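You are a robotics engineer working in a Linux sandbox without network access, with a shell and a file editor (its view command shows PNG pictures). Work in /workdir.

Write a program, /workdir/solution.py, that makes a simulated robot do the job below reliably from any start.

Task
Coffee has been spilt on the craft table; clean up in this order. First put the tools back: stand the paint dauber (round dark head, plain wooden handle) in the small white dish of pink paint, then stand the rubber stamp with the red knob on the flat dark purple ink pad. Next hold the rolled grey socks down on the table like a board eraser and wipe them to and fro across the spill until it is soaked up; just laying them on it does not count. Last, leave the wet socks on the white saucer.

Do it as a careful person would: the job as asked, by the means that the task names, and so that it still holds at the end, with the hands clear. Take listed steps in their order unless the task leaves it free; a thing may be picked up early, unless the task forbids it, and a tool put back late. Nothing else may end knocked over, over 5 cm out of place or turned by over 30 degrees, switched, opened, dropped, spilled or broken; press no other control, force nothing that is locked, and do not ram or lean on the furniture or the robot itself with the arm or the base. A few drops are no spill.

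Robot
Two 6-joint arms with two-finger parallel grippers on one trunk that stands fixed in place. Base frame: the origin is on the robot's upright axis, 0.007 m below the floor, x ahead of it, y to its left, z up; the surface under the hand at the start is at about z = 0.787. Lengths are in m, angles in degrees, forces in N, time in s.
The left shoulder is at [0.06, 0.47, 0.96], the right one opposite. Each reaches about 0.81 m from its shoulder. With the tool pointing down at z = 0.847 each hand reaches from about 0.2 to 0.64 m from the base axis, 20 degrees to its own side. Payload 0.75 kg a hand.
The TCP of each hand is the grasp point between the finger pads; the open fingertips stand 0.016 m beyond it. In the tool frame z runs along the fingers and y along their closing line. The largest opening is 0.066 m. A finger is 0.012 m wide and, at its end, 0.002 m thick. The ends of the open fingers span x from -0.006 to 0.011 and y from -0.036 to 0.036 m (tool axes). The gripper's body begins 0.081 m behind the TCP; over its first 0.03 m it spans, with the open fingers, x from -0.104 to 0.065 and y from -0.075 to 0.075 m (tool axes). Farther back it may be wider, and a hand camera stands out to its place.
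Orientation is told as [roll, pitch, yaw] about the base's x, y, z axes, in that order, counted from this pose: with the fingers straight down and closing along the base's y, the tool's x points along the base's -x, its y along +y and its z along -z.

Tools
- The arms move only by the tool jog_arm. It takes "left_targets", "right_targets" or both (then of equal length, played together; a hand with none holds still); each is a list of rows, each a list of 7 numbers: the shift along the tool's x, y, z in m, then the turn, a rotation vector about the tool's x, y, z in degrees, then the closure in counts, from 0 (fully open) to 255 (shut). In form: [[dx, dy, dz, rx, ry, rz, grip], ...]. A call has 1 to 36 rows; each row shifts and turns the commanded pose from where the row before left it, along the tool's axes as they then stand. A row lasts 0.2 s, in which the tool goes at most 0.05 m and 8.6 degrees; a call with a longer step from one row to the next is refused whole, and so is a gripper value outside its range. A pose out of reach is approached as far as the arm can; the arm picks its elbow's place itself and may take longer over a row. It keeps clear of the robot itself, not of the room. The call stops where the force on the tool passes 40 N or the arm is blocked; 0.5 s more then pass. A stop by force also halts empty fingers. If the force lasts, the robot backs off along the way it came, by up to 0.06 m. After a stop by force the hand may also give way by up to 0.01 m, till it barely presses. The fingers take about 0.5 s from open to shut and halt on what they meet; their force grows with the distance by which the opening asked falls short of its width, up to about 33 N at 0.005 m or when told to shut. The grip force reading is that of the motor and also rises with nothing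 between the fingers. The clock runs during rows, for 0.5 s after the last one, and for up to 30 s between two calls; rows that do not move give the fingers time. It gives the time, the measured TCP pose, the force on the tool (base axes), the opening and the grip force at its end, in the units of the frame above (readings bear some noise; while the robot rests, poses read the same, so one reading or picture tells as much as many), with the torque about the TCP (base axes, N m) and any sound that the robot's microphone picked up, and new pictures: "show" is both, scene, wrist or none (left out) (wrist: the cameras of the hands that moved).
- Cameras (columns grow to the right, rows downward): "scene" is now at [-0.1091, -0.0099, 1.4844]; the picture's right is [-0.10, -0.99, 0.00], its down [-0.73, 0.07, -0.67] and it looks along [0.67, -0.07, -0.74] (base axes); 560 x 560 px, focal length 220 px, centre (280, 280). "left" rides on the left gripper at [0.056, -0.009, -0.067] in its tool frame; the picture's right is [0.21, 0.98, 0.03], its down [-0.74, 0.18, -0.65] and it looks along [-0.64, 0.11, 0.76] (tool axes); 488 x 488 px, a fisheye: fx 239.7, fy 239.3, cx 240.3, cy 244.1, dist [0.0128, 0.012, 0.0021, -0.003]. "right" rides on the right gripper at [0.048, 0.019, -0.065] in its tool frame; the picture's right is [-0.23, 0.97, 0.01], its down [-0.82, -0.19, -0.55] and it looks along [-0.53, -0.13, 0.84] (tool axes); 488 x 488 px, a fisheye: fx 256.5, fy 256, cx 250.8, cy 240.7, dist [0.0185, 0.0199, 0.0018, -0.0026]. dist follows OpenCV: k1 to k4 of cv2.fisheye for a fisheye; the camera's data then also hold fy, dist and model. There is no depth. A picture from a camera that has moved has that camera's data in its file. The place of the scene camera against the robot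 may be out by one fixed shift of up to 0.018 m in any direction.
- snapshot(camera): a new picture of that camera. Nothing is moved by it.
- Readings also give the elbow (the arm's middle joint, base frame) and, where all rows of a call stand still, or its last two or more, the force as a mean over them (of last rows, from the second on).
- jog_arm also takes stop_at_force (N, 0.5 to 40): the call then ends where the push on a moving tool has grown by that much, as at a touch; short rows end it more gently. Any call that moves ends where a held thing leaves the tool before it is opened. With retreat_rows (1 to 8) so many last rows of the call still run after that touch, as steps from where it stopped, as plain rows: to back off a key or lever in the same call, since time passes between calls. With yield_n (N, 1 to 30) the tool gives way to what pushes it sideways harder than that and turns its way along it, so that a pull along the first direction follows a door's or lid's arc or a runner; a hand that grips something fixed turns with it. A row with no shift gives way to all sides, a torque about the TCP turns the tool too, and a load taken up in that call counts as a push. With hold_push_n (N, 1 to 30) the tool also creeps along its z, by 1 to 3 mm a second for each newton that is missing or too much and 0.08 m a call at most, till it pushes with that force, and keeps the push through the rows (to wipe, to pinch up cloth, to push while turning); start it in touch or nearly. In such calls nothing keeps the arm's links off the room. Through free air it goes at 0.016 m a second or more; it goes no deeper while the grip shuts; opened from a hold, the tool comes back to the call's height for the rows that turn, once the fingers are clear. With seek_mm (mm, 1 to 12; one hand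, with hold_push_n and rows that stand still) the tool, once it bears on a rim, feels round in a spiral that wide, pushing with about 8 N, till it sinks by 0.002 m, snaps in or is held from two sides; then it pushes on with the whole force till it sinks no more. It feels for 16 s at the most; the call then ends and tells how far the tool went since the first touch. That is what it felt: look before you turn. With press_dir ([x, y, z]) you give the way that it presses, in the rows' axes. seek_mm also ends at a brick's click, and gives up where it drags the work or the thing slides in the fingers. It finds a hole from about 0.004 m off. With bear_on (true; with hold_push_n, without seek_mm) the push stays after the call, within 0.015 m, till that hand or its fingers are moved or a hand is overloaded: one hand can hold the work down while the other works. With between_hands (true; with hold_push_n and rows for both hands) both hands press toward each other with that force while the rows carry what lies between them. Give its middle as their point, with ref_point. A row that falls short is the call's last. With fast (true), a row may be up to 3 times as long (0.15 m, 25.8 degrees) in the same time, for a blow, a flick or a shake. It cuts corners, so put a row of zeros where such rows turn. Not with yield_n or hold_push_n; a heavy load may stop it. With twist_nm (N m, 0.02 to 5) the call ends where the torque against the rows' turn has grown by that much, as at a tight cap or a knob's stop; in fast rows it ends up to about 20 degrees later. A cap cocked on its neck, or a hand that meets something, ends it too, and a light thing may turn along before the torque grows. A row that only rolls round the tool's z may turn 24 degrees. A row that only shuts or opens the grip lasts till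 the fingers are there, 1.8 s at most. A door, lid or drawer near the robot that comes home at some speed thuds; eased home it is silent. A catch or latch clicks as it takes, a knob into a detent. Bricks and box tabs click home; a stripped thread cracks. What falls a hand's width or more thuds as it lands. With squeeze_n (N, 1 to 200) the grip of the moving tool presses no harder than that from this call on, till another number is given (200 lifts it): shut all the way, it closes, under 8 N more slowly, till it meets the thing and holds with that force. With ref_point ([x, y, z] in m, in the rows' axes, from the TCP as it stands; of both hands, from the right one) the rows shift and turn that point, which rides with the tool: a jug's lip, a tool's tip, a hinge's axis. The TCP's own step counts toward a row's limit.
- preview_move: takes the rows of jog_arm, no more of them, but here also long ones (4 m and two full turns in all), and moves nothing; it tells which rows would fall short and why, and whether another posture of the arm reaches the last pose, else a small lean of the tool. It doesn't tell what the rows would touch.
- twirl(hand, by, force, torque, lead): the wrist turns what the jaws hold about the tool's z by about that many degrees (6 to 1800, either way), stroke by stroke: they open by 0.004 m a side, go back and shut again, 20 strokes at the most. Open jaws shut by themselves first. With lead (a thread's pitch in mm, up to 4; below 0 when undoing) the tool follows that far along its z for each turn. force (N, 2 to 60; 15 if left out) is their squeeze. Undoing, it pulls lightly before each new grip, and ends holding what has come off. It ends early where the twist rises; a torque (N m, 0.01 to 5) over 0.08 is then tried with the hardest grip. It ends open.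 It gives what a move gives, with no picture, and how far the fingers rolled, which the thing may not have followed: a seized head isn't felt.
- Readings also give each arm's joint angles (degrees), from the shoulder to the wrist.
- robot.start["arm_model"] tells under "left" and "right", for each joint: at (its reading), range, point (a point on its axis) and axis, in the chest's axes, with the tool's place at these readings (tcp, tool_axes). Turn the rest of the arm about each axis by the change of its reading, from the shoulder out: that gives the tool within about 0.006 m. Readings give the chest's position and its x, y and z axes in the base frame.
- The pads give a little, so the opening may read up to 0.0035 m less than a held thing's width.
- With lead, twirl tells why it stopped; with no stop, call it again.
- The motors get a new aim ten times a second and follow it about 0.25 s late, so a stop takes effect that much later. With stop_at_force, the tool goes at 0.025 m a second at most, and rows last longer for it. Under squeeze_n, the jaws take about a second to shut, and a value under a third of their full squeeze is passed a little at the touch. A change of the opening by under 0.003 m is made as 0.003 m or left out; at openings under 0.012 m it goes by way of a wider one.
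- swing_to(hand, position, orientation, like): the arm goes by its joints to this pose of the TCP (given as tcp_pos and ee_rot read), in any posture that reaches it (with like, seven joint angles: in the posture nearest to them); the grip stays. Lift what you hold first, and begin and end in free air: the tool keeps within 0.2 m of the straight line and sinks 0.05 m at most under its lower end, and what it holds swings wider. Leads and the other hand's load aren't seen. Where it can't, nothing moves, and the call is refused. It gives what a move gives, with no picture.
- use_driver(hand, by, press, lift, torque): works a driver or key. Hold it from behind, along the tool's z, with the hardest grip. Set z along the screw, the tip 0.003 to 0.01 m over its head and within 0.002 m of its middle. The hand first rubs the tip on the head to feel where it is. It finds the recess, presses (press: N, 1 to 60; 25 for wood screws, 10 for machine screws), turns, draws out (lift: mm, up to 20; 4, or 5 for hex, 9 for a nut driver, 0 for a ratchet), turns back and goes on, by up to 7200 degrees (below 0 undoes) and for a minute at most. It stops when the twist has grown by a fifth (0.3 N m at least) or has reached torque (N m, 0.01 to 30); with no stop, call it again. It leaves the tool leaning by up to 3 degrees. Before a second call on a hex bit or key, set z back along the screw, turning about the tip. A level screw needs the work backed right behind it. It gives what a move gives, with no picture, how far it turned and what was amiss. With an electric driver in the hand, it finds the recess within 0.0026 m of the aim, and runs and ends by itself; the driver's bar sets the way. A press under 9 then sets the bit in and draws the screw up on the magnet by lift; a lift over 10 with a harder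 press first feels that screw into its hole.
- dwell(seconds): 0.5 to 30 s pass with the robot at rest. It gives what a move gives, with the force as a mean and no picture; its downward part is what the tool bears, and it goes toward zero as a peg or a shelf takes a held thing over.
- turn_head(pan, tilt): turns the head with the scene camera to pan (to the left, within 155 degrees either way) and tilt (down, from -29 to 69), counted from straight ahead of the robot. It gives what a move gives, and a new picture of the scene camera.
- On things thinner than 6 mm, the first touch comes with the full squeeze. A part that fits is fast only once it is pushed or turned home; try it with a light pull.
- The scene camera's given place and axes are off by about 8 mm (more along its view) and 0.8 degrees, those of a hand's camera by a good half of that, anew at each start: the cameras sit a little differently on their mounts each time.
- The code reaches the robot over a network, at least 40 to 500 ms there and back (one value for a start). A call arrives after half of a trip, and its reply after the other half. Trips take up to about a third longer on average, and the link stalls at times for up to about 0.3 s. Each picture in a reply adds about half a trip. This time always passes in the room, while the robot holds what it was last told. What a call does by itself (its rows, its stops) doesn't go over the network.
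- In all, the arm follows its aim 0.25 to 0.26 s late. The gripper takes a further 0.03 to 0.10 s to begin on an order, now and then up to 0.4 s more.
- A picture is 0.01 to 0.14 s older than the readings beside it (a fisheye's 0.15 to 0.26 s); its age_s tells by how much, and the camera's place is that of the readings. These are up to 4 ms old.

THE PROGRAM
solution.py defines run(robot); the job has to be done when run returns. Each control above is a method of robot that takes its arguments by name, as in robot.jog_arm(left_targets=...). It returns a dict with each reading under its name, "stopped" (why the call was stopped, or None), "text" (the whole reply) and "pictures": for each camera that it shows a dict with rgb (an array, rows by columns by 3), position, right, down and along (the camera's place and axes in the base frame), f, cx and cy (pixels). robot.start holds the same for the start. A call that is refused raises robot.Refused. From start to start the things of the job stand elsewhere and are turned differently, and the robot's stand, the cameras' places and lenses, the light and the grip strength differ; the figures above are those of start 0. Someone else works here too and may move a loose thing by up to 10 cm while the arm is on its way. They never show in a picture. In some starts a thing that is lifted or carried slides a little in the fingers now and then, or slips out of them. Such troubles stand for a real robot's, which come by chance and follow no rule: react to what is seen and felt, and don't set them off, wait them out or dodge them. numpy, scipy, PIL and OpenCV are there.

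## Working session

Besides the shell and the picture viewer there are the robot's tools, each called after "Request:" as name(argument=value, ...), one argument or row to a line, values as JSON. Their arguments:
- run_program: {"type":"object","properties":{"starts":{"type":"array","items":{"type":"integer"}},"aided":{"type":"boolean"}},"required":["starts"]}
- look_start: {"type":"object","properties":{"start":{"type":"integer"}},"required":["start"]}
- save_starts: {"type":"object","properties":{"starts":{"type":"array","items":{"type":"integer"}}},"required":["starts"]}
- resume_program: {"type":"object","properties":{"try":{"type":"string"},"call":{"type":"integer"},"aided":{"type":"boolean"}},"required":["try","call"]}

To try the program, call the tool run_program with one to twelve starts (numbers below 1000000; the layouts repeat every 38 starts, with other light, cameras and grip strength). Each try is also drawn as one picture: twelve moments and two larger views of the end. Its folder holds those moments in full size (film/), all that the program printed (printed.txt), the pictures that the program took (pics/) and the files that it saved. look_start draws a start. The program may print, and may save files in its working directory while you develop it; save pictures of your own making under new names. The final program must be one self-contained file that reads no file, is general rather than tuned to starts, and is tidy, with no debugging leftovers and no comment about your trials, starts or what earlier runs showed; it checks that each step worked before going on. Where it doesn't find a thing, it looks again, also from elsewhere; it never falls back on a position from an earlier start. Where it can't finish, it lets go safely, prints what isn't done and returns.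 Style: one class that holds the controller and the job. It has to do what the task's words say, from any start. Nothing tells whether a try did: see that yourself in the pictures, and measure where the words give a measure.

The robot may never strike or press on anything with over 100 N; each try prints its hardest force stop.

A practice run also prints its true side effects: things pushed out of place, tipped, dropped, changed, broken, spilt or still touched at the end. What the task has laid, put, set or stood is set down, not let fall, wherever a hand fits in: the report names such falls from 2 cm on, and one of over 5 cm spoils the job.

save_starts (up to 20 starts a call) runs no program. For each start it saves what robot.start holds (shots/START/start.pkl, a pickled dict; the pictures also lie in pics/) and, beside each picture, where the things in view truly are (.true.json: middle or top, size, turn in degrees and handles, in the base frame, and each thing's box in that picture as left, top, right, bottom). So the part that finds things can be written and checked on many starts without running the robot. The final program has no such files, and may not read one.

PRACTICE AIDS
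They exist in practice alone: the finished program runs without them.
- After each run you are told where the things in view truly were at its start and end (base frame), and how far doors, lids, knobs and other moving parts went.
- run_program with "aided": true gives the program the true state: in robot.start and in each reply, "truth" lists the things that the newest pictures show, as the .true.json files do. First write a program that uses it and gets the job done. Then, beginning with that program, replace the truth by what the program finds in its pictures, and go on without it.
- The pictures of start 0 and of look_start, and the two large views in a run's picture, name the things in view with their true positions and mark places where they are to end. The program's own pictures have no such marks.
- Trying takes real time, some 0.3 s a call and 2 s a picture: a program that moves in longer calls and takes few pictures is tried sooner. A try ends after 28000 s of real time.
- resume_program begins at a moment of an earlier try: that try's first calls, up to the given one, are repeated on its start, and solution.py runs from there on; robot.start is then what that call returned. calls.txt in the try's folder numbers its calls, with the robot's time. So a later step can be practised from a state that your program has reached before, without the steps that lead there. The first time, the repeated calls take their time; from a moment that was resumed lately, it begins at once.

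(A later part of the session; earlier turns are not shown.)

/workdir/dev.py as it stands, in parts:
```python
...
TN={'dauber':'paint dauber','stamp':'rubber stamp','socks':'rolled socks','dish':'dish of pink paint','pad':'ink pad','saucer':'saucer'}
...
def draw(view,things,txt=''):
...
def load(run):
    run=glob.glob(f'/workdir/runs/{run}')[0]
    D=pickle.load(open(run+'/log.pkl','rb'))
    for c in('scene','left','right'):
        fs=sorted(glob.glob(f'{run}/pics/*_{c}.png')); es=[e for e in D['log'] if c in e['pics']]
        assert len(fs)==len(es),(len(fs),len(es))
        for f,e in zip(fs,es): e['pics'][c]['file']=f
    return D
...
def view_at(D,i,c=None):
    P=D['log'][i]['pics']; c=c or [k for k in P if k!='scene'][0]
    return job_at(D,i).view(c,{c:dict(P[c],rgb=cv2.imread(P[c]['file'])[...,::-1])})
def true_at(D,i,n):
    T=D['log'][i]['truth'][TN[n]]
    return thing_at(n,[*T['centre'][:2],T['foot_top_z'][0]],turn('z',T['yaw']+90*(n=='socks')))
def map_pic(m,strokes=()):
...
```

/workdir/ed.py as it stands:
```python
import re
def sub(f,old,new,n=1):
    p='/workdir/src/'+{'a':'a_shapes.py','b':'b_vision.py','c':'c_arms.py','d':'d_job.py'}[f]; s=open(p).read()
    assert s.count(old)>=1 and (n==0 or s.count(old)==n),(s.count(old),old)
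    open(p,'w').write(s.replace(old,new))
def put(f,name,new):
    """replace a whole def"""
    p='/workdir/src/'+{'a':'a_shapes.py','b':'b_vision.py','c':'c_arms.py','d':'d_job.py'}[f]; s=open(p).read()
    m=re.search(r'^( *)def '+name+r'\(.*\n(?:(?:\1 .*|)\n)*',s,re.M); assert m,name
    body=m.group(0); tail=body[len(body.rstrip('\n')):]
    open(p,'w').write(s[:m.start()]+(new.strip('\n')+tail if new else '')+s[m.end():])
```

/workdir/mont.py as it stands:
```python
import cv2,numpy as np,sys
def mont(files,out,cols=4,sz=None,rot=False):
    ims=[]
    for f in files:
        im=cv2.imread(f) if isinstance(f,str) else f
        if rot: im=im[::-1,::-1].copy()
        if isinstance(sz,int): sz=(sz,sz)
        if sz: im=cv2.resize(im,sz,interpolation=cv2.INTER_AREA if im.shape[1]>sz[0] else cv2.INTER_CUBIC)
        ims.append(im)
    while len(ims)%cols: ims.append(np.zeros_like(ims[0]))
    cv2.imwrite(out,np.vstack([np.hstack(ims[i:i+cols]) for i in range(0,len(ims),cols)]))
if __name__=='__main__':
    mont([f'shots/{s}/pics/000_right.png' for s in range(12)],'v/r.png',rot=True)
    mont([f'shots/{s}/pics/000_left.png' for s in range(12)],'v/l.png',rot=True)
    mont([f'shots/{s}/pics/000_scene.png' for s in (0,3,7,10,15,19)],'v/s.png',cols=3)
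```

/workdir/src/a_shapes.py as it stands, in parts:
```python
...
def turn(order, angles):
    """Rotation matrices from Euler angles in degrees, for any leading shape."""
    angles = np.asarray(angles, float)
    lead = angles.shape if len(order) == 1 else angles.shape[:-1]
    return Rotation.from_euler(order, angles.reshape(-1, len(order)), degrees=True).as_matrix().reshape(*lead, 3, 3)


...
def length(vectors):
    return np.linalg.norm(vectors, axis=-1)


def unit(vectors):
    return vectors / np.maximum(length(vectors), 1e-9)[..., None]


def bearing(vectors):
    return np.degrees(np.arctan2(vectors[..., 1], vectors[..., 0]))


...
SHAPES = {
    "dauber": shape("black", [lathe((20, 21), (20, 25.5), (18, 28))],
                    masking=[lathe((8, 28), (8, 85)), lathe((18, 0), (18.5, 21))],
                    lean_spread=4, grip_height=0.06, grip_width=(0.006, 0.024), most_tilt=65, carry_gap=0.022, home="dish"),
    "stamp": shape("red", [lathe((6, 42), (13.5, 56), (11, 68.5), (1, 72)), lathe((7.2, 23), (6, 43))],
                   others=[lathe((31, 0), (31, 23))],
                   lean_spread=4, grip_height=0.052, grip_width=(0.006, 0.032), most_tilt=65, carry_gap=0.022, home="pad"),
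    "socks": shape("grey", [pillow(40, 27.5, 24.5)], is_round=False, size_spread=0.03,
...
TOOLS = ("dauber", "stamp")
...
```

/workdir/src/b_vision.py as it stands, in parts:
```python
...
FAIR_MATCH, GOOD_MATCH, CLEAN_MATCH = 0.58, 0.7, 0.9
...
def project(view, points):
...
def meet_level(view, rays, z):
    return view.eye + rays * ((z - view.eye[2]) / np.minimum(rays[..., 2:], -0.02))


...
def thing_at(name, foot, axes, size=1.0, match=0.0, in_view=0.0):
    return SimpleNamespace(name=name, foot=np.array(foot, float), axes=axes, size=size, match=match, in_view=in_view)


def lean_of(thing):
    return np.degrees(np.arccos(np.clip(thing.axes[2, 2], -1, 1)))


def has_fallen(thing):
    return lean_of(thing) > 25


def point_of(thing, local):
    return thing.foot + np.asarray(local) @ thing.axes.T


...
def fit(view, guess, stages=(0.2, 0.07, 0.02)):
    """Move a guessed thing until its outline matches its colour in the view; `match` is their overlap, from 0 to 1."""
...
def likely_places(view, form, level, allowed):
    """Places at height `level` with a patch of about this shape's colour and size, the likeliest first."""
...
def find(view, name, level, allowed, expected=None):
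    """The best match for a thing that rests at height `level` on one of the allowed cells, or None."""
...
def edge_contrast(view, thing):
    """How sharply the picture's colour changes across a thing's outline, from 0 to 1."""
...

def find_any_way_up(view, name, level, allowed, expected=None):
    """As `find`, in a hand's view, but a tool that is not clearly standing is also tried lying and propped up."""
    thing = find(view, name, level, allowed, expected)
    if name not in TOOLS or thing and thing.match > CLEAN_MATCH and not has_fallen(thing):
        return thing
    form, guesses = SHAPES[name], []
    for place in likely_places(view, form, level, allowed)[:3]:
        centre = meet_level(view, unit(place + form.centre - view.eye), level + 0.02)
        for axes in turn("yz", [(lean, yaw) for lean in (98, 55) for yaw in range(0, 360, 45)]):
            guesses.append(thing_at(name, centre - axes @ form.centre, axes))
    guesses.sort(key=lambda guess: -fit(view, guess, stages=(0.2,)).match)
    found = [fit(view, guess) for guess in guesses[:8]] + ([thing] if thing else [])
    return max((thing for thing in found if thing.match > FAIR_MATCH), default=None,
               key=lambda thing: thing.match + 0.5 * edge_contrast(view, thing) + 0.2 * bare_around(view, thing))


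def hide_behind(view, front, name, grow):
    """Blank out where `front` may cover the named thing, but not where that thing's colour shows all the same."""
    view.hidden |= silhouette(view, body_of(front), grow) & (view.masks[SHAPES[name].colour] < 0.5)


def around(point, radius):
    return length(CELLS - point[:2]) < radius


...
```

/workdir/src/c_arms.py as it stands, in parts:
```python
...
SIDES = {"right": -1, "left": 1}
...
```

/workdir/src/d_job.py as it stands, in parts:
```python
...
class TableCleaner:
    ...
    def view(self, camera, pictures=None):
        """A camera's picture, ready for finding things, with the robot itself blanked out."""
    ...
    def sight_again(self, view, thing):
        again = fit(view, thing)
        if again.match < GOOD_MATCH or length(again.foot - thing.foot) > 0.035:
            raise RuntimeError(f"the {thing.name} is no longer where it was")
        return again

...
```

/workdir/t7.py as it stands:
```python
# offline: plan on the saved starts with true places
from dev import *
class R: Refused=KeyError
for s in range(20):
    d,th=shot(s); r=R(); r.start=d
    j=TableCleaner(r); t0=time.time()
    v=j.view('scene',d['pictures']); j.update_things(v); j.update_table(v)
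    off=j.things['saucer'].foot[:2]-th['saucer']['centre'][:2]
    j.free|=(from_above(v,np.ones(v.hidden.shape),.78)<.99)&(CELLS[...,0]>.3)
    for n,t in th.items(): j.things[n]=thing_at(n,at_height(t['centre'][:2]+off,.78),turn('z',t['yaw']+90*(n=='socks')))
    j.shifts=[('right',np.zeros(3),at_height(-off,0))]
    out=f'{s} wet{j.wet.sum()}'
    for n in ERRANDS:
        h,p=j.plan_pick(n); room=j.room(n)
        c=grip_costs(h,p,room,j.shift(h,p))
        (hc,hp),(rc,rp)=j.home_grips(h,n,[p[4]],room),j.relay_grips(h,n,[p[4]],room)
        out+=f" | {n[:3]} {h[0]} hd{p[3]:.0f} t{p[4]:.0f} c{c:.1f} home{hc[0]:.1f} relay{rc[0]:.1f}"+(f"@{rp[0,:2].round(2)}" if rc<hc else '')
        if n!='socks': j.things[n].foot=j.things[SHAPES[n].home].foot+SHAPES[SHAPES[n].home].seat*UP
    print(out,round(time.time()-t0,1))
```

```bash
cd /workdir && sed -i "s/    j.shifts=\[/    j.lost=set(); j.shifts=[/" t7.py && python3 t7.py 2>&1 | sed 's/home/H/g;s/relay/R/g' | cut -c1-200
```

```text
0 wet1138 | dau r hd49 t45 c3.7 H2.9 R6.4 | sta r hd31 t25 c0.1 H1001.1 R2.9@[0.38 0.08] | soc r hd20 t30 c0.9 H1022.7 R23.3@[ 0.4 -0. ] 2.6
1 wet1111 | dau l hd-56 t40 c1.5 H1.0 R1005.7 | sta l hd-48 t40 c1.2 H0.7 R1005.1 | soc r hd7 t30 c0.4 H1042.7 R23.4@[ 0.44 -0.01] 3.6
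2 wet1074 | dau r hd39 t20 c0.0 H0.7 R7.9 | sta r hd29 t20 c0.0 H1001.1 R3.8@[0.43 0.02] | soc r hd88 t25 c0.5 H23.4 R23.3@[ 0.39 -0.04] 3.5
3 wet1013 | dau r hd47 t25 c0.4 H0.8 R11.3 | sta r hd78 t40 c0.7 H1.1 R7.4 | soc r hd54 t20 c0.2 H23.6 R23.7 3.5
4 wet1037 | dau r hd32 t25 c0.1 H0.9 R8.8 | sta r hd-14 t45 c1.9 H2.3 R7.2 | soc r hd-28 t10 c0.1 H23.3 R23.7 3.2
5 wet945 | dau r hd16 t25 c0.1 H0.7 R9.5 | sta r hd1 t30 c0.2 H0.5 R4.9 | soc r hd103 t15 c0.2 H1024.8 R23.5@[ 0.37 -0.09] 3.3
6 wet1079 | dau r hd22 t40 c0.7 H1.3 R5.6 | sta r hd33 t25 c0.1 H1001.5 R4.1@[0.37 0.08] | soc r hd36 t15 c0.0 H1024.8 R23.1@[ 0.43 -0.04] 3.5
7 wet1032 | dau l hd-62 t45 c3.0 H2.3 R16.5 | sta l hd-31 t25 c0.4 H0.1 R1005.5 | soc r hd-58 t15 c0.4 H1044.8 R23.2@[ 0.42 -0.02] 4.4
8 wet1122 | dau r hd38 t30 c0.2 H0.8 R7.8 | sta r hd31 t15 c0.0 H1001.6 R8.6@[0.29 0.04] | soc r hd113 t35 c0.7 H20.5 R23.9 3.5
9 wet990 | dau r hd11 t40 c1.1 H1.6 R4.7 | sta r hd35 t35 c0.4 H1001.3 R3.4@[0.41 0.09] | soc r hd97 t15 c0.5 H1024.8 R23.3@[ 0.4  -0.02] 3.2
10 wet1049 | dau r hd4 t15 c0.0 H0.6 R1006.0 | sta r hd11 t15 c0.0 H0.0 R5.5 | soc r hd-24 t5 c0.1 H22.3 R24.4 3.0
11 wet1069 | dau l hd-52 t40 c1.1 H1.0 R1005.5 | sta l hd-28 t35 c1.0 H0.5 R1004.6 | soc r hd97 t15 c0.3 H1044.8 R23.1@[ 0.42 -0.03] 4.3
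12 wet1096 | dau r hd38 t25 c0.1 H0.8 R5.8 | sta r hd-33 t40 c0.7 H1.5 R5.7 | soc r hd-79 t35 c0.8 H20.0 R23.6 3.3
13 wet1073 | dau r hd56 t30 c0.2 H1.1 R11.2 | sta r hd94 t45 c2.0 H2.7 R8.9 | soc r hd77 t20 c0.2 H23.6 R23.6@[ 0.35 -0.11] 3.1
14 wet1116 | dau r hd24 t20 c0.0 H0.7 R5.6 | sta r hd-12 t35 c0.6 H0.4 R4.7 | soc r hd162 t30 c1.0 H21.9 R23.5 3.4
15 wet1089 | dau r hd11 t40 c0.7 H1.7 R7.3 | sta r hd25 t25 c0.3 H0.2 R6.0 | soc r hd-31 t15 c0.2 H1024.8 R23.5@[ 0.38 -0.08] 3.9
16 wet1130 | dau l hd-45 t40 c0.9 H1.1 R7.5 | sta r hd76 t40 c1.2 H1001.6 R5.4@[0.56 0.01] | soc r hd67 t15 c0.1 H1044.8 R23.1@[ 0.41 -0.05] 4.0
17 wet1098 | dau r hd-6 t40 c1.0 H1001.9 R5.9@[0.48 0.09] | sta r hd-12 t40 c0.6 H1001.9 R5.0@[0.48 0.09] | soc r hd-13 t25 c0.8 H1043.9 R23.2@[ 0.42 -0.01] 3.7
18 wet1068 | dau r hd66 t30 c0.2 H1.2 R4.8 | sta r hd41 t20 c0.0 H1001.0 R3.7@[0.38 0.05] | soc r hd85 t15 c0.3 H1024.8 R23.3@[ 0.37 -0.03] 3.9
19 wet1083 | dau r hd-6 t45 c1.9 H3.1 R9.4 | sta r hd-51 t15 c0.3 H1001.0 R8.0@[ 0.44 -0.04] | soc r hd27 t25 c0.8 H23.2 R23.6 3.2
```

Request:
run_program(
  starts=[0,3,5],
  aided=true,
)

```text
start 0: the program ran to its end; ended at 238 s after 54 calls; force stops 0; side effects: dauber tipped; picture: runs/006_start0/film.png
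truly, at the start (base frame, m): paint dauber middle [0.634, -0.067, 0.829], turned -115.0 degrees; dish of pink paint middle [0.568, 0.022, 0.799], turned 50.0 degrees; rubber stamp middle [0.571, -0.149, 0.823], turned 28.0 degrees; ink pad middle [0.518, 0.17, 0.795], turned 106.0 degrees; rolled socks middle [0.417, -0.185, 0.812], turned 110.0 degrees; saucer middle [0.358, 0.209, 0.796], turned -167.0 degrees; ticket in a laminating pouch middle [0.599, 0.216, 0.787], turned -178.0 degrees; badge blank with its print middle [0.555, 0.333, 0.789], turned 98.0 degrees; label maker q key middle [0.555, -0.322, 0.826], slid to -0.0 (shut 0.0, open 0.003); label maker a key middle [0.546, -0.343, 0.826], slid to -0.0 (shut 0.0, open 0.003); label maker z key middle [0.538, -0.364, 0.826], slid to -0.0 (shut 0.0, open 0.003); label maker power switch middle [0.592, -0.293, 0.829], slid to 0.0 (shut 0.0, open 0.014); label maker w key middle [0.568, -0.335, 0.826], slid to -0.0 (shut 0.0, open 0.003); label maker s key middle [0.559, -0.356, 0.826], slid to -0.0 (shut 0.0, open 0.003); label maker x key middle [0.551, -0.377, 0.826], slid to -0.0 (shut 0.0, open 0.003); label maker e key middle [0.58, -0.347, 0.826], slid to -0.0 (shut 0.0, open 0.003)
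truly, at the end (base frame, m): paint dauber middle [0.477, 0.03, 0.807], turned -179.0 degrees; dish of pink paint middle [0.568, 0.022, 0.799], turned 50.0 degrees; rubber stamp middle [0.571, -0.149, 0.823], turned 28.0 degrees; ink pad middle [0.518, 0.17, 0.795], turned 106.0 degrees; rolled socks middle [0.417, -0.185, 0.812], turned 110.0 degrees; saucer middle [0.358, 0.209, 0.796], turned -167.0 degrees; plywood door sign middle [0.4, 0.64, 0.793], turned -88.0 degrees; label maker b key middle [0.589, -0.415, 0.826], slid to -0.0 (shut 0.0, open 0.003); label maker print button middle [0.601, -0.461, 0.826], slid to -0.0 (shut 0.0, open 0.003); label maker n key middle [0.601, -0.428, 0.826], slid to -0.0 (shut 0.0, open 0.003); label maker m key middle [0.614, -0.441, 0.826], slid to -0.0 (shut 0.0, open 0.003); label maker h key middle [0.61, -0.407, 0.826], slid to -0.0 (shut 0.0, open 0.003); coaster with a transfer middle [0.561, 0.605, 0.789], turned -85.0 degrees; label maker j key middle [0.623, -0.42, 0.826], slid to -0.0 (shut 0.0, open 0.003); badge blank with its print middle [0.555, 0.333, 0.789], turned 98.0 degrees; badge blank with its print middle [0.604, 0.507, 0.789], turned 173.0 degrees
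truly, parts that move: label maker q key slides from 0 (shut) to 3 (open) mm: -0 at the start, -0 to -0 on the way, -0 at the end; label maker a key slides from 0 (shut) to 3 (open) mm: -0 at the start, -0 to -0 on the way, -0 at the end; label maker z key slides from 0 (shut) to 3 (open) mm: -0 at the start, -0 to -0 on the way, -0 at the end; label maker power switch slides from 0 (shut) to 14 (open) mm: 0 at the start, 0 to 0 on the way, 0 at the end; label maker w key slides from 0 (shut) to 3 (open) mm: -0 at the start, -0 to -0 on the way, -0 at the end; label maker s key slides from 0 (shut) to 3 (open) mm: -0 at the start, -0 to -0 on the way, -0 at the end; label maker x key slides from 0 (shut) to 3 (open) mm: -0 at the start, -0 to -0 on the way, -0 at the end; label maker e key slides from 0 (shut) to 3 (open) mm: -0 at the start, -0 to -0 on the way, -0 at the end
dauber: it slipped out of the fingers
dauber: the dauber lies differently than was thought
dauber: the dauber lies differently than was thought
dauber: the dauber lies differently than was thought
dauber: the hand's camera does not show the dauber where it was expected
dauber: the hand's camera does not show the dauber where it was expected
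dauber: the dauber lies differently than was thought
dauber: the dauber lies differently than was thought
dauber: the dauber lies differently than was thought
dauber: the dauber lies differently than was thought
Not done: the dauber not on the dish; the stamp not on the pad; the socks not on the saucer; the coffee not soaked up

start 3: the program ran to its end; ended at 219 s after 49 calls; force stops 2, the hardest at 40 N; side effects: dauber tipped; dauber was dropped, not set down; picture: runs/006_start3/film.png
truly, at the start (base frame, m): paint dauber middle [0.455, -0.052, 0.824], turned -149.0 degrees; dish of pink paint middle [0.535, -0.052, 0.793], turned 69.0 degrees; rubber stamp middle [0.488, -0.193, 0.817], turned -71.0 degrees; ink pad middle [0.466, 0.09, 0.789], turned 75.0 degrees; rolled socks middle [0.311, -0.481, 0.806], turned 144.0 degrees; saucer middle [0.323, 0.069, 0.792], turned 77.0 degrees; label maker q key middle [0.474, -0.4, 0.82], slid to -0.0 (shut 0.0, open 0.003); label maker a key middle [0.459, -0.418, 0.82], slid to -0.0 (shut 0.0, open 0.003); label maker z key middle [0.444, -0.435, 0.82], slid to -0.0 (shut 0.0, open 0.003); label maker w key middle [0.482, -0.417, 0.82], slid to -0.0 (shut 0.0, open 0.003); label maker s key middle [0.467, -0.434, 0.82], slid to -0.0 (shut 0.0, open 0.003); label maker power switch middle [0.518, -0.385, 0.823], slid to 0.0 (shut 0.0, open 0.014); ticket in a laminating pouch middle [0.573, 0.123, 0.782], turned 175.0 degrees; label maker e key middle [0.489, -0.433, 0.82], slid to -0.0 (shut 0.0, open 0.003); label maker clear button middle [0.437, -0.475, 0.82], slid to -0.0 (shut 0.0, open 0.003); label maker d key middle [0.475, -0.45, 0.82], slid to -0.0 (shut 0.0, open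 0.003)
truly, at the end (base frame, m): paint dauber middle [0.566, -0.199, 0.797], turned -56.0 degrees; dish of pink paint middle [0.535, -0.052, 0.793], turned 69.0 degrees; rubber stamp middle [0.488, -0.193, 0.817], turned -70.0 degrees; ink pad middle [0.466, 0.09, 0.789], turned 75.0 degrees; rolled socks middle [0.311, -0.481, 0.806], turned 144.0 degrees; saucer middle [0.323, 0.069, 0.792], turned 77.0 degrees; label maker clear button middle [0.437, -0.475, 0.82], slid to -0.0 (shut 0.0, open 0.003); label maker z key middle [0.444, -0.435, 0.82], slid to -0.0 (shut 0.0, open 0.003); label maker x key middle [0.452, -0.451, 0.82], slid to -0.0 (shut 0.0, open 0.003); label maker c key middle [0.46, -0.467, 0.82], slid to -0.0 (shut 0.0, open 0.003); label maker a key middle [0.459, -0.418, 0.82], slid to -0.0 (shut 0.0, open 0.003); label maker v key middle [0.468, -0.484, 0.82], slid to -0.0 (shut 0.0, open 0.003); label maker s key middle [0.467, -0.434, 0.82], slid to -0.0 (shut 0.0, open 0.003); label maker d key middle [0.475, -0.45, 0.82], slid to -0.0 (shut 0.0, open 0.003); label maker b key middle [0.476, -0.5, 0.82], slid to -0.0 (shut 0.0, open 0.003); label maker f key middle [0.483, -0.466, 0.82], slid to -0.0 (shut 0.0, open 0.003)
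truly, parts that move: label maker q key slides from 0 (shut) to 3 (open) mm: -0 at the start, -0 to -0 on the way, -0 at the end; label maker a key slides from 0 (shut) to 3 (open) mm: -0 at the start, -0 to -0 on the way, -0 at the end; label maker z key slides from 0 (shut) to 3 (open) mm: -0 at the start, -0 to -0 on the way, -0 at the end; label maker w key slides from 0 (shut) to 3 (open) mm: -0 at the start, -0 to -0 on the way, -0 at the end; label maker s key slides from 0 (shut) to 3 (open) mm: -0 at the start, -0 to -0 on the way, -0 at the end; label maker power switch slides from 0 (shut) to 14 (open) mm: 0 at the start, 0 to 0 on the way, 0 at the end; label maker e key slides from 0 (shut) to 3 (open) mm: -0 at the start, -0 to -0 on the way, -0 at the end; label maker clear button slides from 0 (shut) to 3 (open) mm: -0 at the start, -0 to -0 on the way, -0 at the end
dauber: it slipped out of the fingers
dauber: the dauber lies differently than was thought
dauber: the dauber lies differently than was thought
dauber: stopped in row 7 (right hand): the force on the tool passed its limit at 40 N (the readings are from after the stop); the commanded pose is now the measured one
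dauber: the dauber lies differently than was thought
dauber: the dauber lies differently than was thought
dauber: stopped in row 6 (right hand): the force on the tool passed its limit at 40 N (the readings are from after the stop); the commanded pose is now the measured one
dauber: the dauber lies differently than was thought
dauber: the dauber lies differently than was thought
dauber: the dauber lies differently than was thought
Not done: the dauber not on the dish; the stamp not on the pad; the socks not on the saucer; the coffee not soaked up

start 5: the program ran to its end; ended at 256 s after 59 calls; force stops 0; side effects: dauber tipped; dauber was dropped, not set down; picture: runs/006_start5/film.png
truly, at the start (base frame, m): paint dauber middle [0.526, -0.336, 0.818], turned 35.0 degrees; dish of pink paint middle [0.527, -0.067, 0.788], turned -83.0 degrees; rubber stamp middle [0.47, -0.225, 0.812], turned -1.0 degrees; ink pad middle [0.449, 0.057, 0.783], turned 72.0 degrees; rolled socks middle [0.297, -0.283, 0.801], turned 13.0 degrees; saucer middle [0.342, 0.168, 0.786], turned -22.0 degrees; label maker z key middle [0.506, -0.48, 0.815], slid to -0.0 (shut 0.0, open 0.003); label maker a key middle [0.522, -0.464, 0.815], slid to -0.0 (shut 0.0, open 0.003); label maker q key middle [0.538, -0.448, 0.815], slid to -0.0 (shut 0.0, open 0.003); label maker x key middle [0.512, -0.496, 0.815], slid to -0.0 (shut 0.0, open 0.003); label maker s key middle [0.529, -0.48, 0.815], slid to -0.0 (shut 0.0, open 0.003); label maker clear button middle [0.496, -0.519, 0.815], slid to -0.0 (shut 0.0, open 0.003); label maker w key middle [0.545, -0.464, 0.815], slid to -0.0 (shut 0.0, open 0.003); label maker c key middle [0.519, -0.513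, 0.815], slid to -0.0 (shut 0.0, open 0.003); label maker d key middle [0.535, -0.497, 0.815], slid to -0.0 (shut 0.0, open 0.003); label maker e key middle [0.551, -0.481, 0.815], slid to -0.0 (shut 0.0, open 0.003)
truly, at the end (base frame, m): paint dauber middle [0.56, -0.219, 0.795], turned 4.0 degrees; dish of pink paint middle [0.527, -0.067, 0.788], turned -83.0 degrees; rubber stamp middle [0.47, -0.225, 0.812], turned -1.0 degrees; ink pad middle [0.449, 0.057, 0.783], turned 72.0 degrees; rolled socks middle [0.297, -0.283, 0.801], turned 13.0 degrees; saucer middle [0.342, 0.168, 0.786], turned -22.0 degrees; plywood door sign middle [0.404, 0.534, 0.782], turned -93.0 degrees; label maker clear button middle [0.496, -0.519, 0.815], slid to -0.0 (shut 0.0, open 0.003); label maker z key middle [0.506, -0.48, 0.815], slid to -0.0 (shut 0.0, open 0.003); label maker x key middle [0.512, -0.496, 0.815], slid to -0.0 (shut 0.0, open 0.003); label maker a key middle [0.522, -0.464, 0.815], slid to -0.0 (shut 0.0, open 0.003); label maker c key middle [0.519, -0.513, 0.815], slid to -0.0 (shut 0.0, open 0.003); label maker s key middle [0.529, -0.48, 0.815], slid to -0.0 (shut 0.0, open 0.003); label maker v key middle [0.526, -0.53, 0.815], slid to -0.0 (shut 0.0, open 0.003); label maker d key middle [0.535, -0.497, 0.815], slid to -0.0 (shut 0.0, open 0.003); label maker q key middle [0.538, -0.448, 0.815], slid to -0.0 (shut 0.0, open 0.003)
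truly, parts that move: label maker z key slides from 0 (shut) to 3 (open) mm: -0 at the start, -0 to -0 on the way, -0 at the end; label maker a key slides from 0 (shut) to 3 (open) mm: -0 at the start, -0 to -0 on the way, -0 at the end; label maker q key slides from 0 (shut) to 3 (open) mm: -0 at the start, -0 to -0 on the way, -0 at the end; label maker x key slides from 0 (shut) to 3 (open) mm: -0 at the start, -0 to -0 on the way, -0 at the end; label maker s key slides from 0 (shut) to 3 (open) mm: -0 at the start, -0 to -0 on the way, -0 at the end; label maker clear button slides from 0 (shut) to 3 (open) mm: -0 at the start, -0 to -0 on the way, -0 at the end; label maker w key slides from 0 (shut) to 3 (open) mm: -0 at the start, -0 to -0 on the way, -0 at the end; label maker c key slides from 0 (shut) to 3 (open) mm: -0 at the start, -0 to -0 on the way, -0 at the end
dauber: it slipped out of the fingers
dauber: the hand's camera does not show the dauber where it was expected
dauber: the hand's camera does not show the dauber where it was expected
dauber: the hand's camera does not show the dauber where it was expected
dauber: the hand's camera does not show the dauber where it was expected
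dauber: the dauber lies differently than was thought
dauber: the hand's camera does not show the dauber where it was expected
dauber: the hand's camera does not show the dauber where it was expected
dauber: the hand's camera does not show the dauber where it was expected
dauber: the dauber lies differently than was thought
Not done: the dauber not on the dish; the stamp not on the pad; the socks not on the saucer; the coffee not soaked up
```

```bash
cd /workdir && cat > t12.py <<'E'
from dev import *
import re
# collect hand views with a fallen tool
out=[]
for run in sorted(glob.glob('runs/'+sys.argv[1]+'*')):
    D=load(run[5:])
    for i,e in enumerate(D['log']):
        for h in SIDES:
            if h in e['pics'] and i:
                for n in TOOLS:
                    T=e['truth'][TN[n]]
                    if T['tilt']>25 and length(np.array(T['centre'])-e['r'][h+'_tcp_pos'])<.25: out.append((run[5:],i,h,n))
pickle.dump(out,open('v/fallen.pkl','wb')); print(len(out))
E
cat > t13.py <<'E'
from dev import *
C=pickle.load(open('v/fallen.pkl','rb'))[eval(sys.argv[1])]; ims=[]; Ds={}
for run,i,h,n in C:
    D=Ds.setdefault(run,None) or load(run); Ds[run]=D
    v=view_at(D,i,h); T=D['log'][i]['truth'][TN[n]]; c=np.array(T['centre']); t0=time.time()
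    t=find_any_way_up(v,n,T['foot_top_z'][0],around(c,.12))
    txt=f"{run[9:]}#{i} T{T['tilt']}"
    if t: txt+=f" L{lean_of(t):.0f} m{t.match:.2f} e{edge_contrast(v,t):.2f}"; mid=point_of(t,(0,0,.0425 if n=='dauber' else .036)); print(txt,'yaw',round(bearing(t.axes[:,2])),T['yaw'],((mid-c)*1000).round(),round(time.time()-t0,1))
    else: print(txt,None)
    im=draw(v,[t])[::-1,::-1].copy(); x,y=project(v,c)
    im=cv2.resize(cv2.getRectSubPix(im,(180,180),(float(np.clip(x,90,398)),float(np.clip(y,90,398))))[::-1,::-1],(266,266),interpolation=cv2.INTER_CUBIC); cv2.putText(im,txt,(2,12),0,.42,(255,255,255),1); ims.append(im)
mont(ims,'v/a.png',6)
E
python3 t12.py 006; python3 t13.py 'slice(0,None,2)'; python3 -c "
from dev import *
print(load('006_start0')['log'][-1]['truth']['paint dauber'])"
```

```text
39
0#32 T90 L88 m0.88 e0.85 yaw -86 -179.0 [  6.  20. -29.] 1.9
0#41 T90 L22 m0.78 e0.81 yaw 114 -179.0 [41. 48. 32.] 2.0
0#45 T90 L71 m0.91 e0.90 yaw -89 -179.0 [  4. -36. -20.] 1.7
0#50 T90 L90 m0.73 e0.25 yaw 20 -179.0 [ 39. 107. -10.] 1.8
3#18 T102 L99 m0.90 e0.94 yaw -99 -56.0 [ 15.  -1. -21.] 2.0
3#23 T102 L102 m0.83 e0.64 yaw -99 -56.0 [  3.   4. -16.] 2.6
3#27 T102 L112 m0.77 e0.86 yaw -97 -56.0 [ -4.  11. -20.] 1.9
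3#31 T102 L55 m0.88 e0.85 yaw 84 -56.0 [ 8. 70. -6.] 1.3
3#37 T102 L112 m0.81 e0.94 yaw -98 -56.0 [ -3.   9. -21.] 1.3
3#39 T102 L96 m0.82 e0.21 yaw 50 -56.0 [ 84. -27.  -4.] 1.7
3#45 T102 L108 m0.81 e0.81 yaw -98 -56.0 [  2.   7. -15.] 2.4
5#18 T90 L94 m0.85 e0.87 yaw -88 4.0 [  7.   7. -16.] 1.2
5#23 T90 L90 m0.89 e0.75 yaw -89 4.0 [  7.   4. -18.] 1.2
5#28 T90 L91 m0.91 e0.84 yaw -88 4.0 [  8.   4. -18.] 1.7
5#33 T90 L91 m0.87 e0.82 yaw -89 4.0 [  6.   4. -15.] 1.1
5#38 T90 L91 m0.89 e0.79 yaw -89 4.0 [  6.   4. -14.] 1.1
5#43 T90 L93 m0.93 e0.45 yaw 94 4.0 [ -3.  41. -10.] 2.0
5#48 T90 L35 m0.68 e0.35 yaw 70 4.0 [ 96. -45.  26.] 2.1
5#53 T90 L62 m0.66 e0.84 yaw 95 4.0 [ 7. 74. -1.] 2.0
5#58 T90 L61 m0.73 e0.85 yaw 92 4.0 [ 7. 73.  0.] 1.9
{'name': 'paint dauber', 'centre': [0.477, 0.03, 0.807], 'size': [0.04, 0.04, 0.085], 'yaw': -179.0, 'tilt': 90, 'foot_top_z': [0.783, 0.83]}
```

View /workdir/v/a.png

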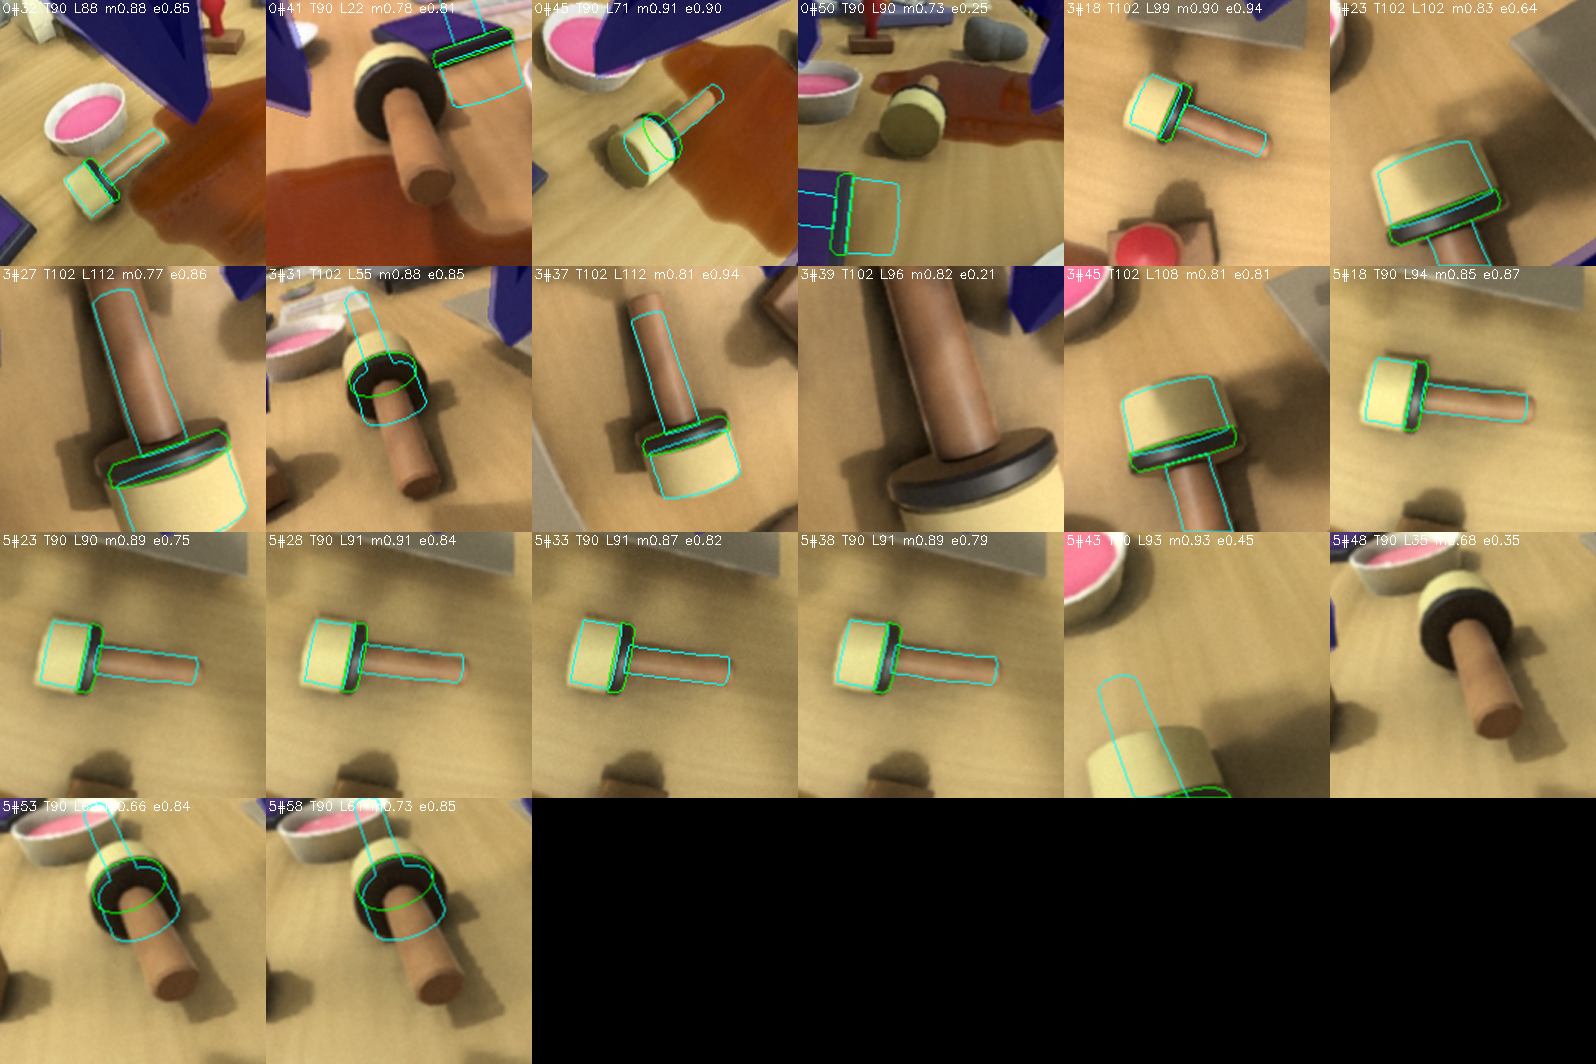

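```bash
cd /workdir && python3 - <<'E'
from ed import *
sub('a','''carry_gap=0.022, home="dish"),''','''carry_gap=0.022, home="dish",
                    flanks=[((18.5, 2), (18.5, 19)), ((8, 36), (8, 57)), ((8, 61), (8, 82))],
                    rims=[(18, 0, -1), (19.5, 21, 0), (19, 27.5, 1), (7.5, 85, 1)]),''')
sub('a','''carry_gap=0.022, home="pad"),''','''carry_gap=0.022, home="pad",
                   flanks=[((7, 29), (6, 41)), ((7, 44), (13, 55)), ((13.3, 57), (11.3, 67))], rims=[(11, 69, 1)]),''')
put('b','edge_contrast','''
def edge_colours(view):
    """A picture's colours on a scale on which a shadow's edge counts little."""
    colours = np.log(cv2.GaussianBlur(view.rgb.astype(np.float32), (0, 0), 1) + 15)
    return colours - 0.85 * colours.mean(2, keepdims=True)


def outline_curves(eye, form, feet, axes):
    """For each foot and axis of a tool, its outline as curves of points: both sides of its flanks, and its rims."""
    feet, axes = feet[:, None, None], axes[:, None, None]
    aside = unit(np.cross(axes, eye - feet))
    radii, heights = np.array([np.linspace(*flank, 5).T for flank in form.flanks]).swapaxes(0, 1)[..., None] / 1000
    flanks = [feet + heights * axes + side * radii * aside for side in (1, -1)]
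    radii, heights, facing = np.array(form.rims).T[..., None, None] / 1000
    near = np.where(facing * (((eye - feet) * axes).sum(-1, keepdims=True) - heights) > 0, -1, 1) * np.cross(aside, axes)
    arc = np.linspace(-1, 1, 5)[:, None]
    return np.concatenate([*flanks, feet + heights * axes + radii * (np.cos(arc) * near + np.sin(arc) * aside)], 1)


def edge_match(view, colours, curves, width):
    """How sharply the colours change across each set of curves, from 0 to 1, and how much of it is in view."""
    pixels = project(view, curves)
    across = width * unit(np.gradient(pixels, axis=2))[..., ::-1] * (1, -1)
    one, other = (tuple(np.clip(np.round(pixels + side * across).astype(int), 0, len(colours) - 1).T[::-1]) for side in (1, -1))
    clear = ~(view.hidden[one] | view.hidden[other])
    change = length(colours[one] - colours[other])
    return np.where(clear, change ** 2 / (change ** 2 + 0.04 ** 2), 0.5).mean((0, 1)), clear.mean((0, 1))


def trace_fallen(view, name, centre, leans, yaws):
    """Fit a fallen tool to the edges in a view, from all the given leans and yaws about a point of its colour."""
    form, colours, random = SHAPES[name], edge_colours(view), np.random.default_rng(0)
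    trials = np.array([(*centre, lean, yaw) for lean in leans for yaw in yaws])
    scale = view.focal[0] / length(centre - view.eye)
    for step in (0.006, 0.004, 0.003, 0.002, 0.0015, 0.001, 0.0006):
        trials = np.repeat(trials, 4000 // len(trials), 0)
        trials += step * random.normal(size=trials.shape) * (0.7, 0.7, 0.3, 1500, 1200)
        trials[:, :3] += step * random.normal(size=(len(trials), 1)) * unit(centre - view.eye)
        frames = turn("yz", trials[:, 3:])
        feet = trials[:, :3] - frames @ form.centre
        match, in_view = edge_match(view, colours, outline_curves(view.eye, form, feet, frames[..., 2]), max(0.6 * step * scale, 2))
        best = np.argsort(50 * (trials[:, 2] - centre[2]) ** 2 - match)[:80]
        trials = trials[best]
    return thing_at(name, feet[best[0]], frames[best[0]], 1.0, match[best[0]], in_view[best[0]])
''')
put('b','find_any_way_up','''
def find_any_way_up(view, name, level, allowed, expected=None):
    """As `find`, in a hand's view, but a tool that is not clearly standing is also tried lying and propped up."""
    was_fallen = expected is not None and has_fallen(expected)
    standing = find(view, name, level, allowed, None if was_fallen else expected)
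    if name not in TOOLS or standing and standing.match > CLEAN_MATCH:
        return standing
    form = SHAPES[name]
    centres = [meet_level(view, unit(place + form.centre - view.eye), level + 0.02) for place in likely_places(view, form, level, allowed)[:3]]
    found = [trace_fallen(view, name, centre, (60, 90, 102), range(0, 360, 10)) for centre in centres]
    found += [refit(view, expected)] if was_fallen else []
    found = [thing for thing in found if thing.match > GOOD_MATCH and has_fallen(thing)] + ([standing] if standing else [])
    return max(found, key=lambda thing: thing.match, default=None)


def refit(view, thing):
    if has_fallen(thing):
        return trace_fallen(view, thing.name, point_of(thing, SHAPES[thing.name].centre), [lean_of(thing)], [bearing(thing.axes[:, 2])])
    return fit(view, thing)
''')
sub('d','again = fit(view, thing)','again = refit(view, thing)')
E
sed -i 's/ e{edge_contrast(v,t):.2f}/ v{t.in_view:.1f}/' t13.py; python3 t13.py 'slice(0,None,2)'
```

```text
0#32 T90 L91 m0.92 v1.0 yaw -90 -179.0 [-16.  21. -12.] 0.9
0#41 T90 L110 m0.93 v1.0 yaw 45 -179.0 [ 67. 110.  -0.] 0.9
0#45 T90 L85 m0.91 v1.0 yaw -84 -179.0 [-0. -3.  5.] 0.9
0#50 T90 L67 m0.81 v1.0 yaw 129 -179.0 [81. -3. -3.] 0.9
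3#18 T102 L97 m0.82 v1.0 yaw -100 -56.0 [ 7. -2. -5.] 1.4
3#23 T102 L107 m0.72 v1.0 yaw -102 -56.0 [ 0.  2. -2.] 1.3
3#27 T102 L105 m0.80 v1.0 yaw -99 -56.0 [-4.  0. -5.] 1.0
3#31 T102 L115 m0.89 v1.0 yaw 79 -56.0 [  9.  74. -18.] 0.5
3#37 T102 L107 m0.81 v1.0 yaw -99 -56.0 [-4. -1. -6.] 0.5
3#39 T102 L105 m0.82 v1.0 yaw -99 -56.0 [-5.  1. -5.] 0.9
3#45 T102 L113 m0.74 v1.0 yaw -101 -56.0 [ 1.  5. -8.] 1.4
5#18 T90 L91 m0.84 v1.0 yaw -90 4.0 [ 1.  6. -3.] 0.5
5#23 T90 L92 m0.83 v1.0 yaw -89 4.0 [ 0.  6. -3.] 0.5
5#28 T90 L90 m0.84 v1.0 yaw -90 4.0 [ 1.  5. -4.] 0.9
5#33 T90 L89 m0.83 v1.0 yaw -90 4.0 [ 1.  5. -7.] 0.5
5#38 T90 L91 m0.83 v1.0 yaw -90 4.0 [ 1.  5. -5.] 0.5
5#43 T90 L5 m0.64 v1.0 yaw -110 4.0 [ 5. 13. -1.] 1.1
5#48 T90 L113 m0.90 v1.0 yaw 89 4.0 [  5.  94. -16.] 0.9
5#53 T90 L115 m0.89 v1.0 yaw 86 4.0 [  7.  91. -17.] 0.9
5#58 T90 L113 m0.90 v1.0 yaw 87 4.0 [  7.  90. -15.] 0.9
```

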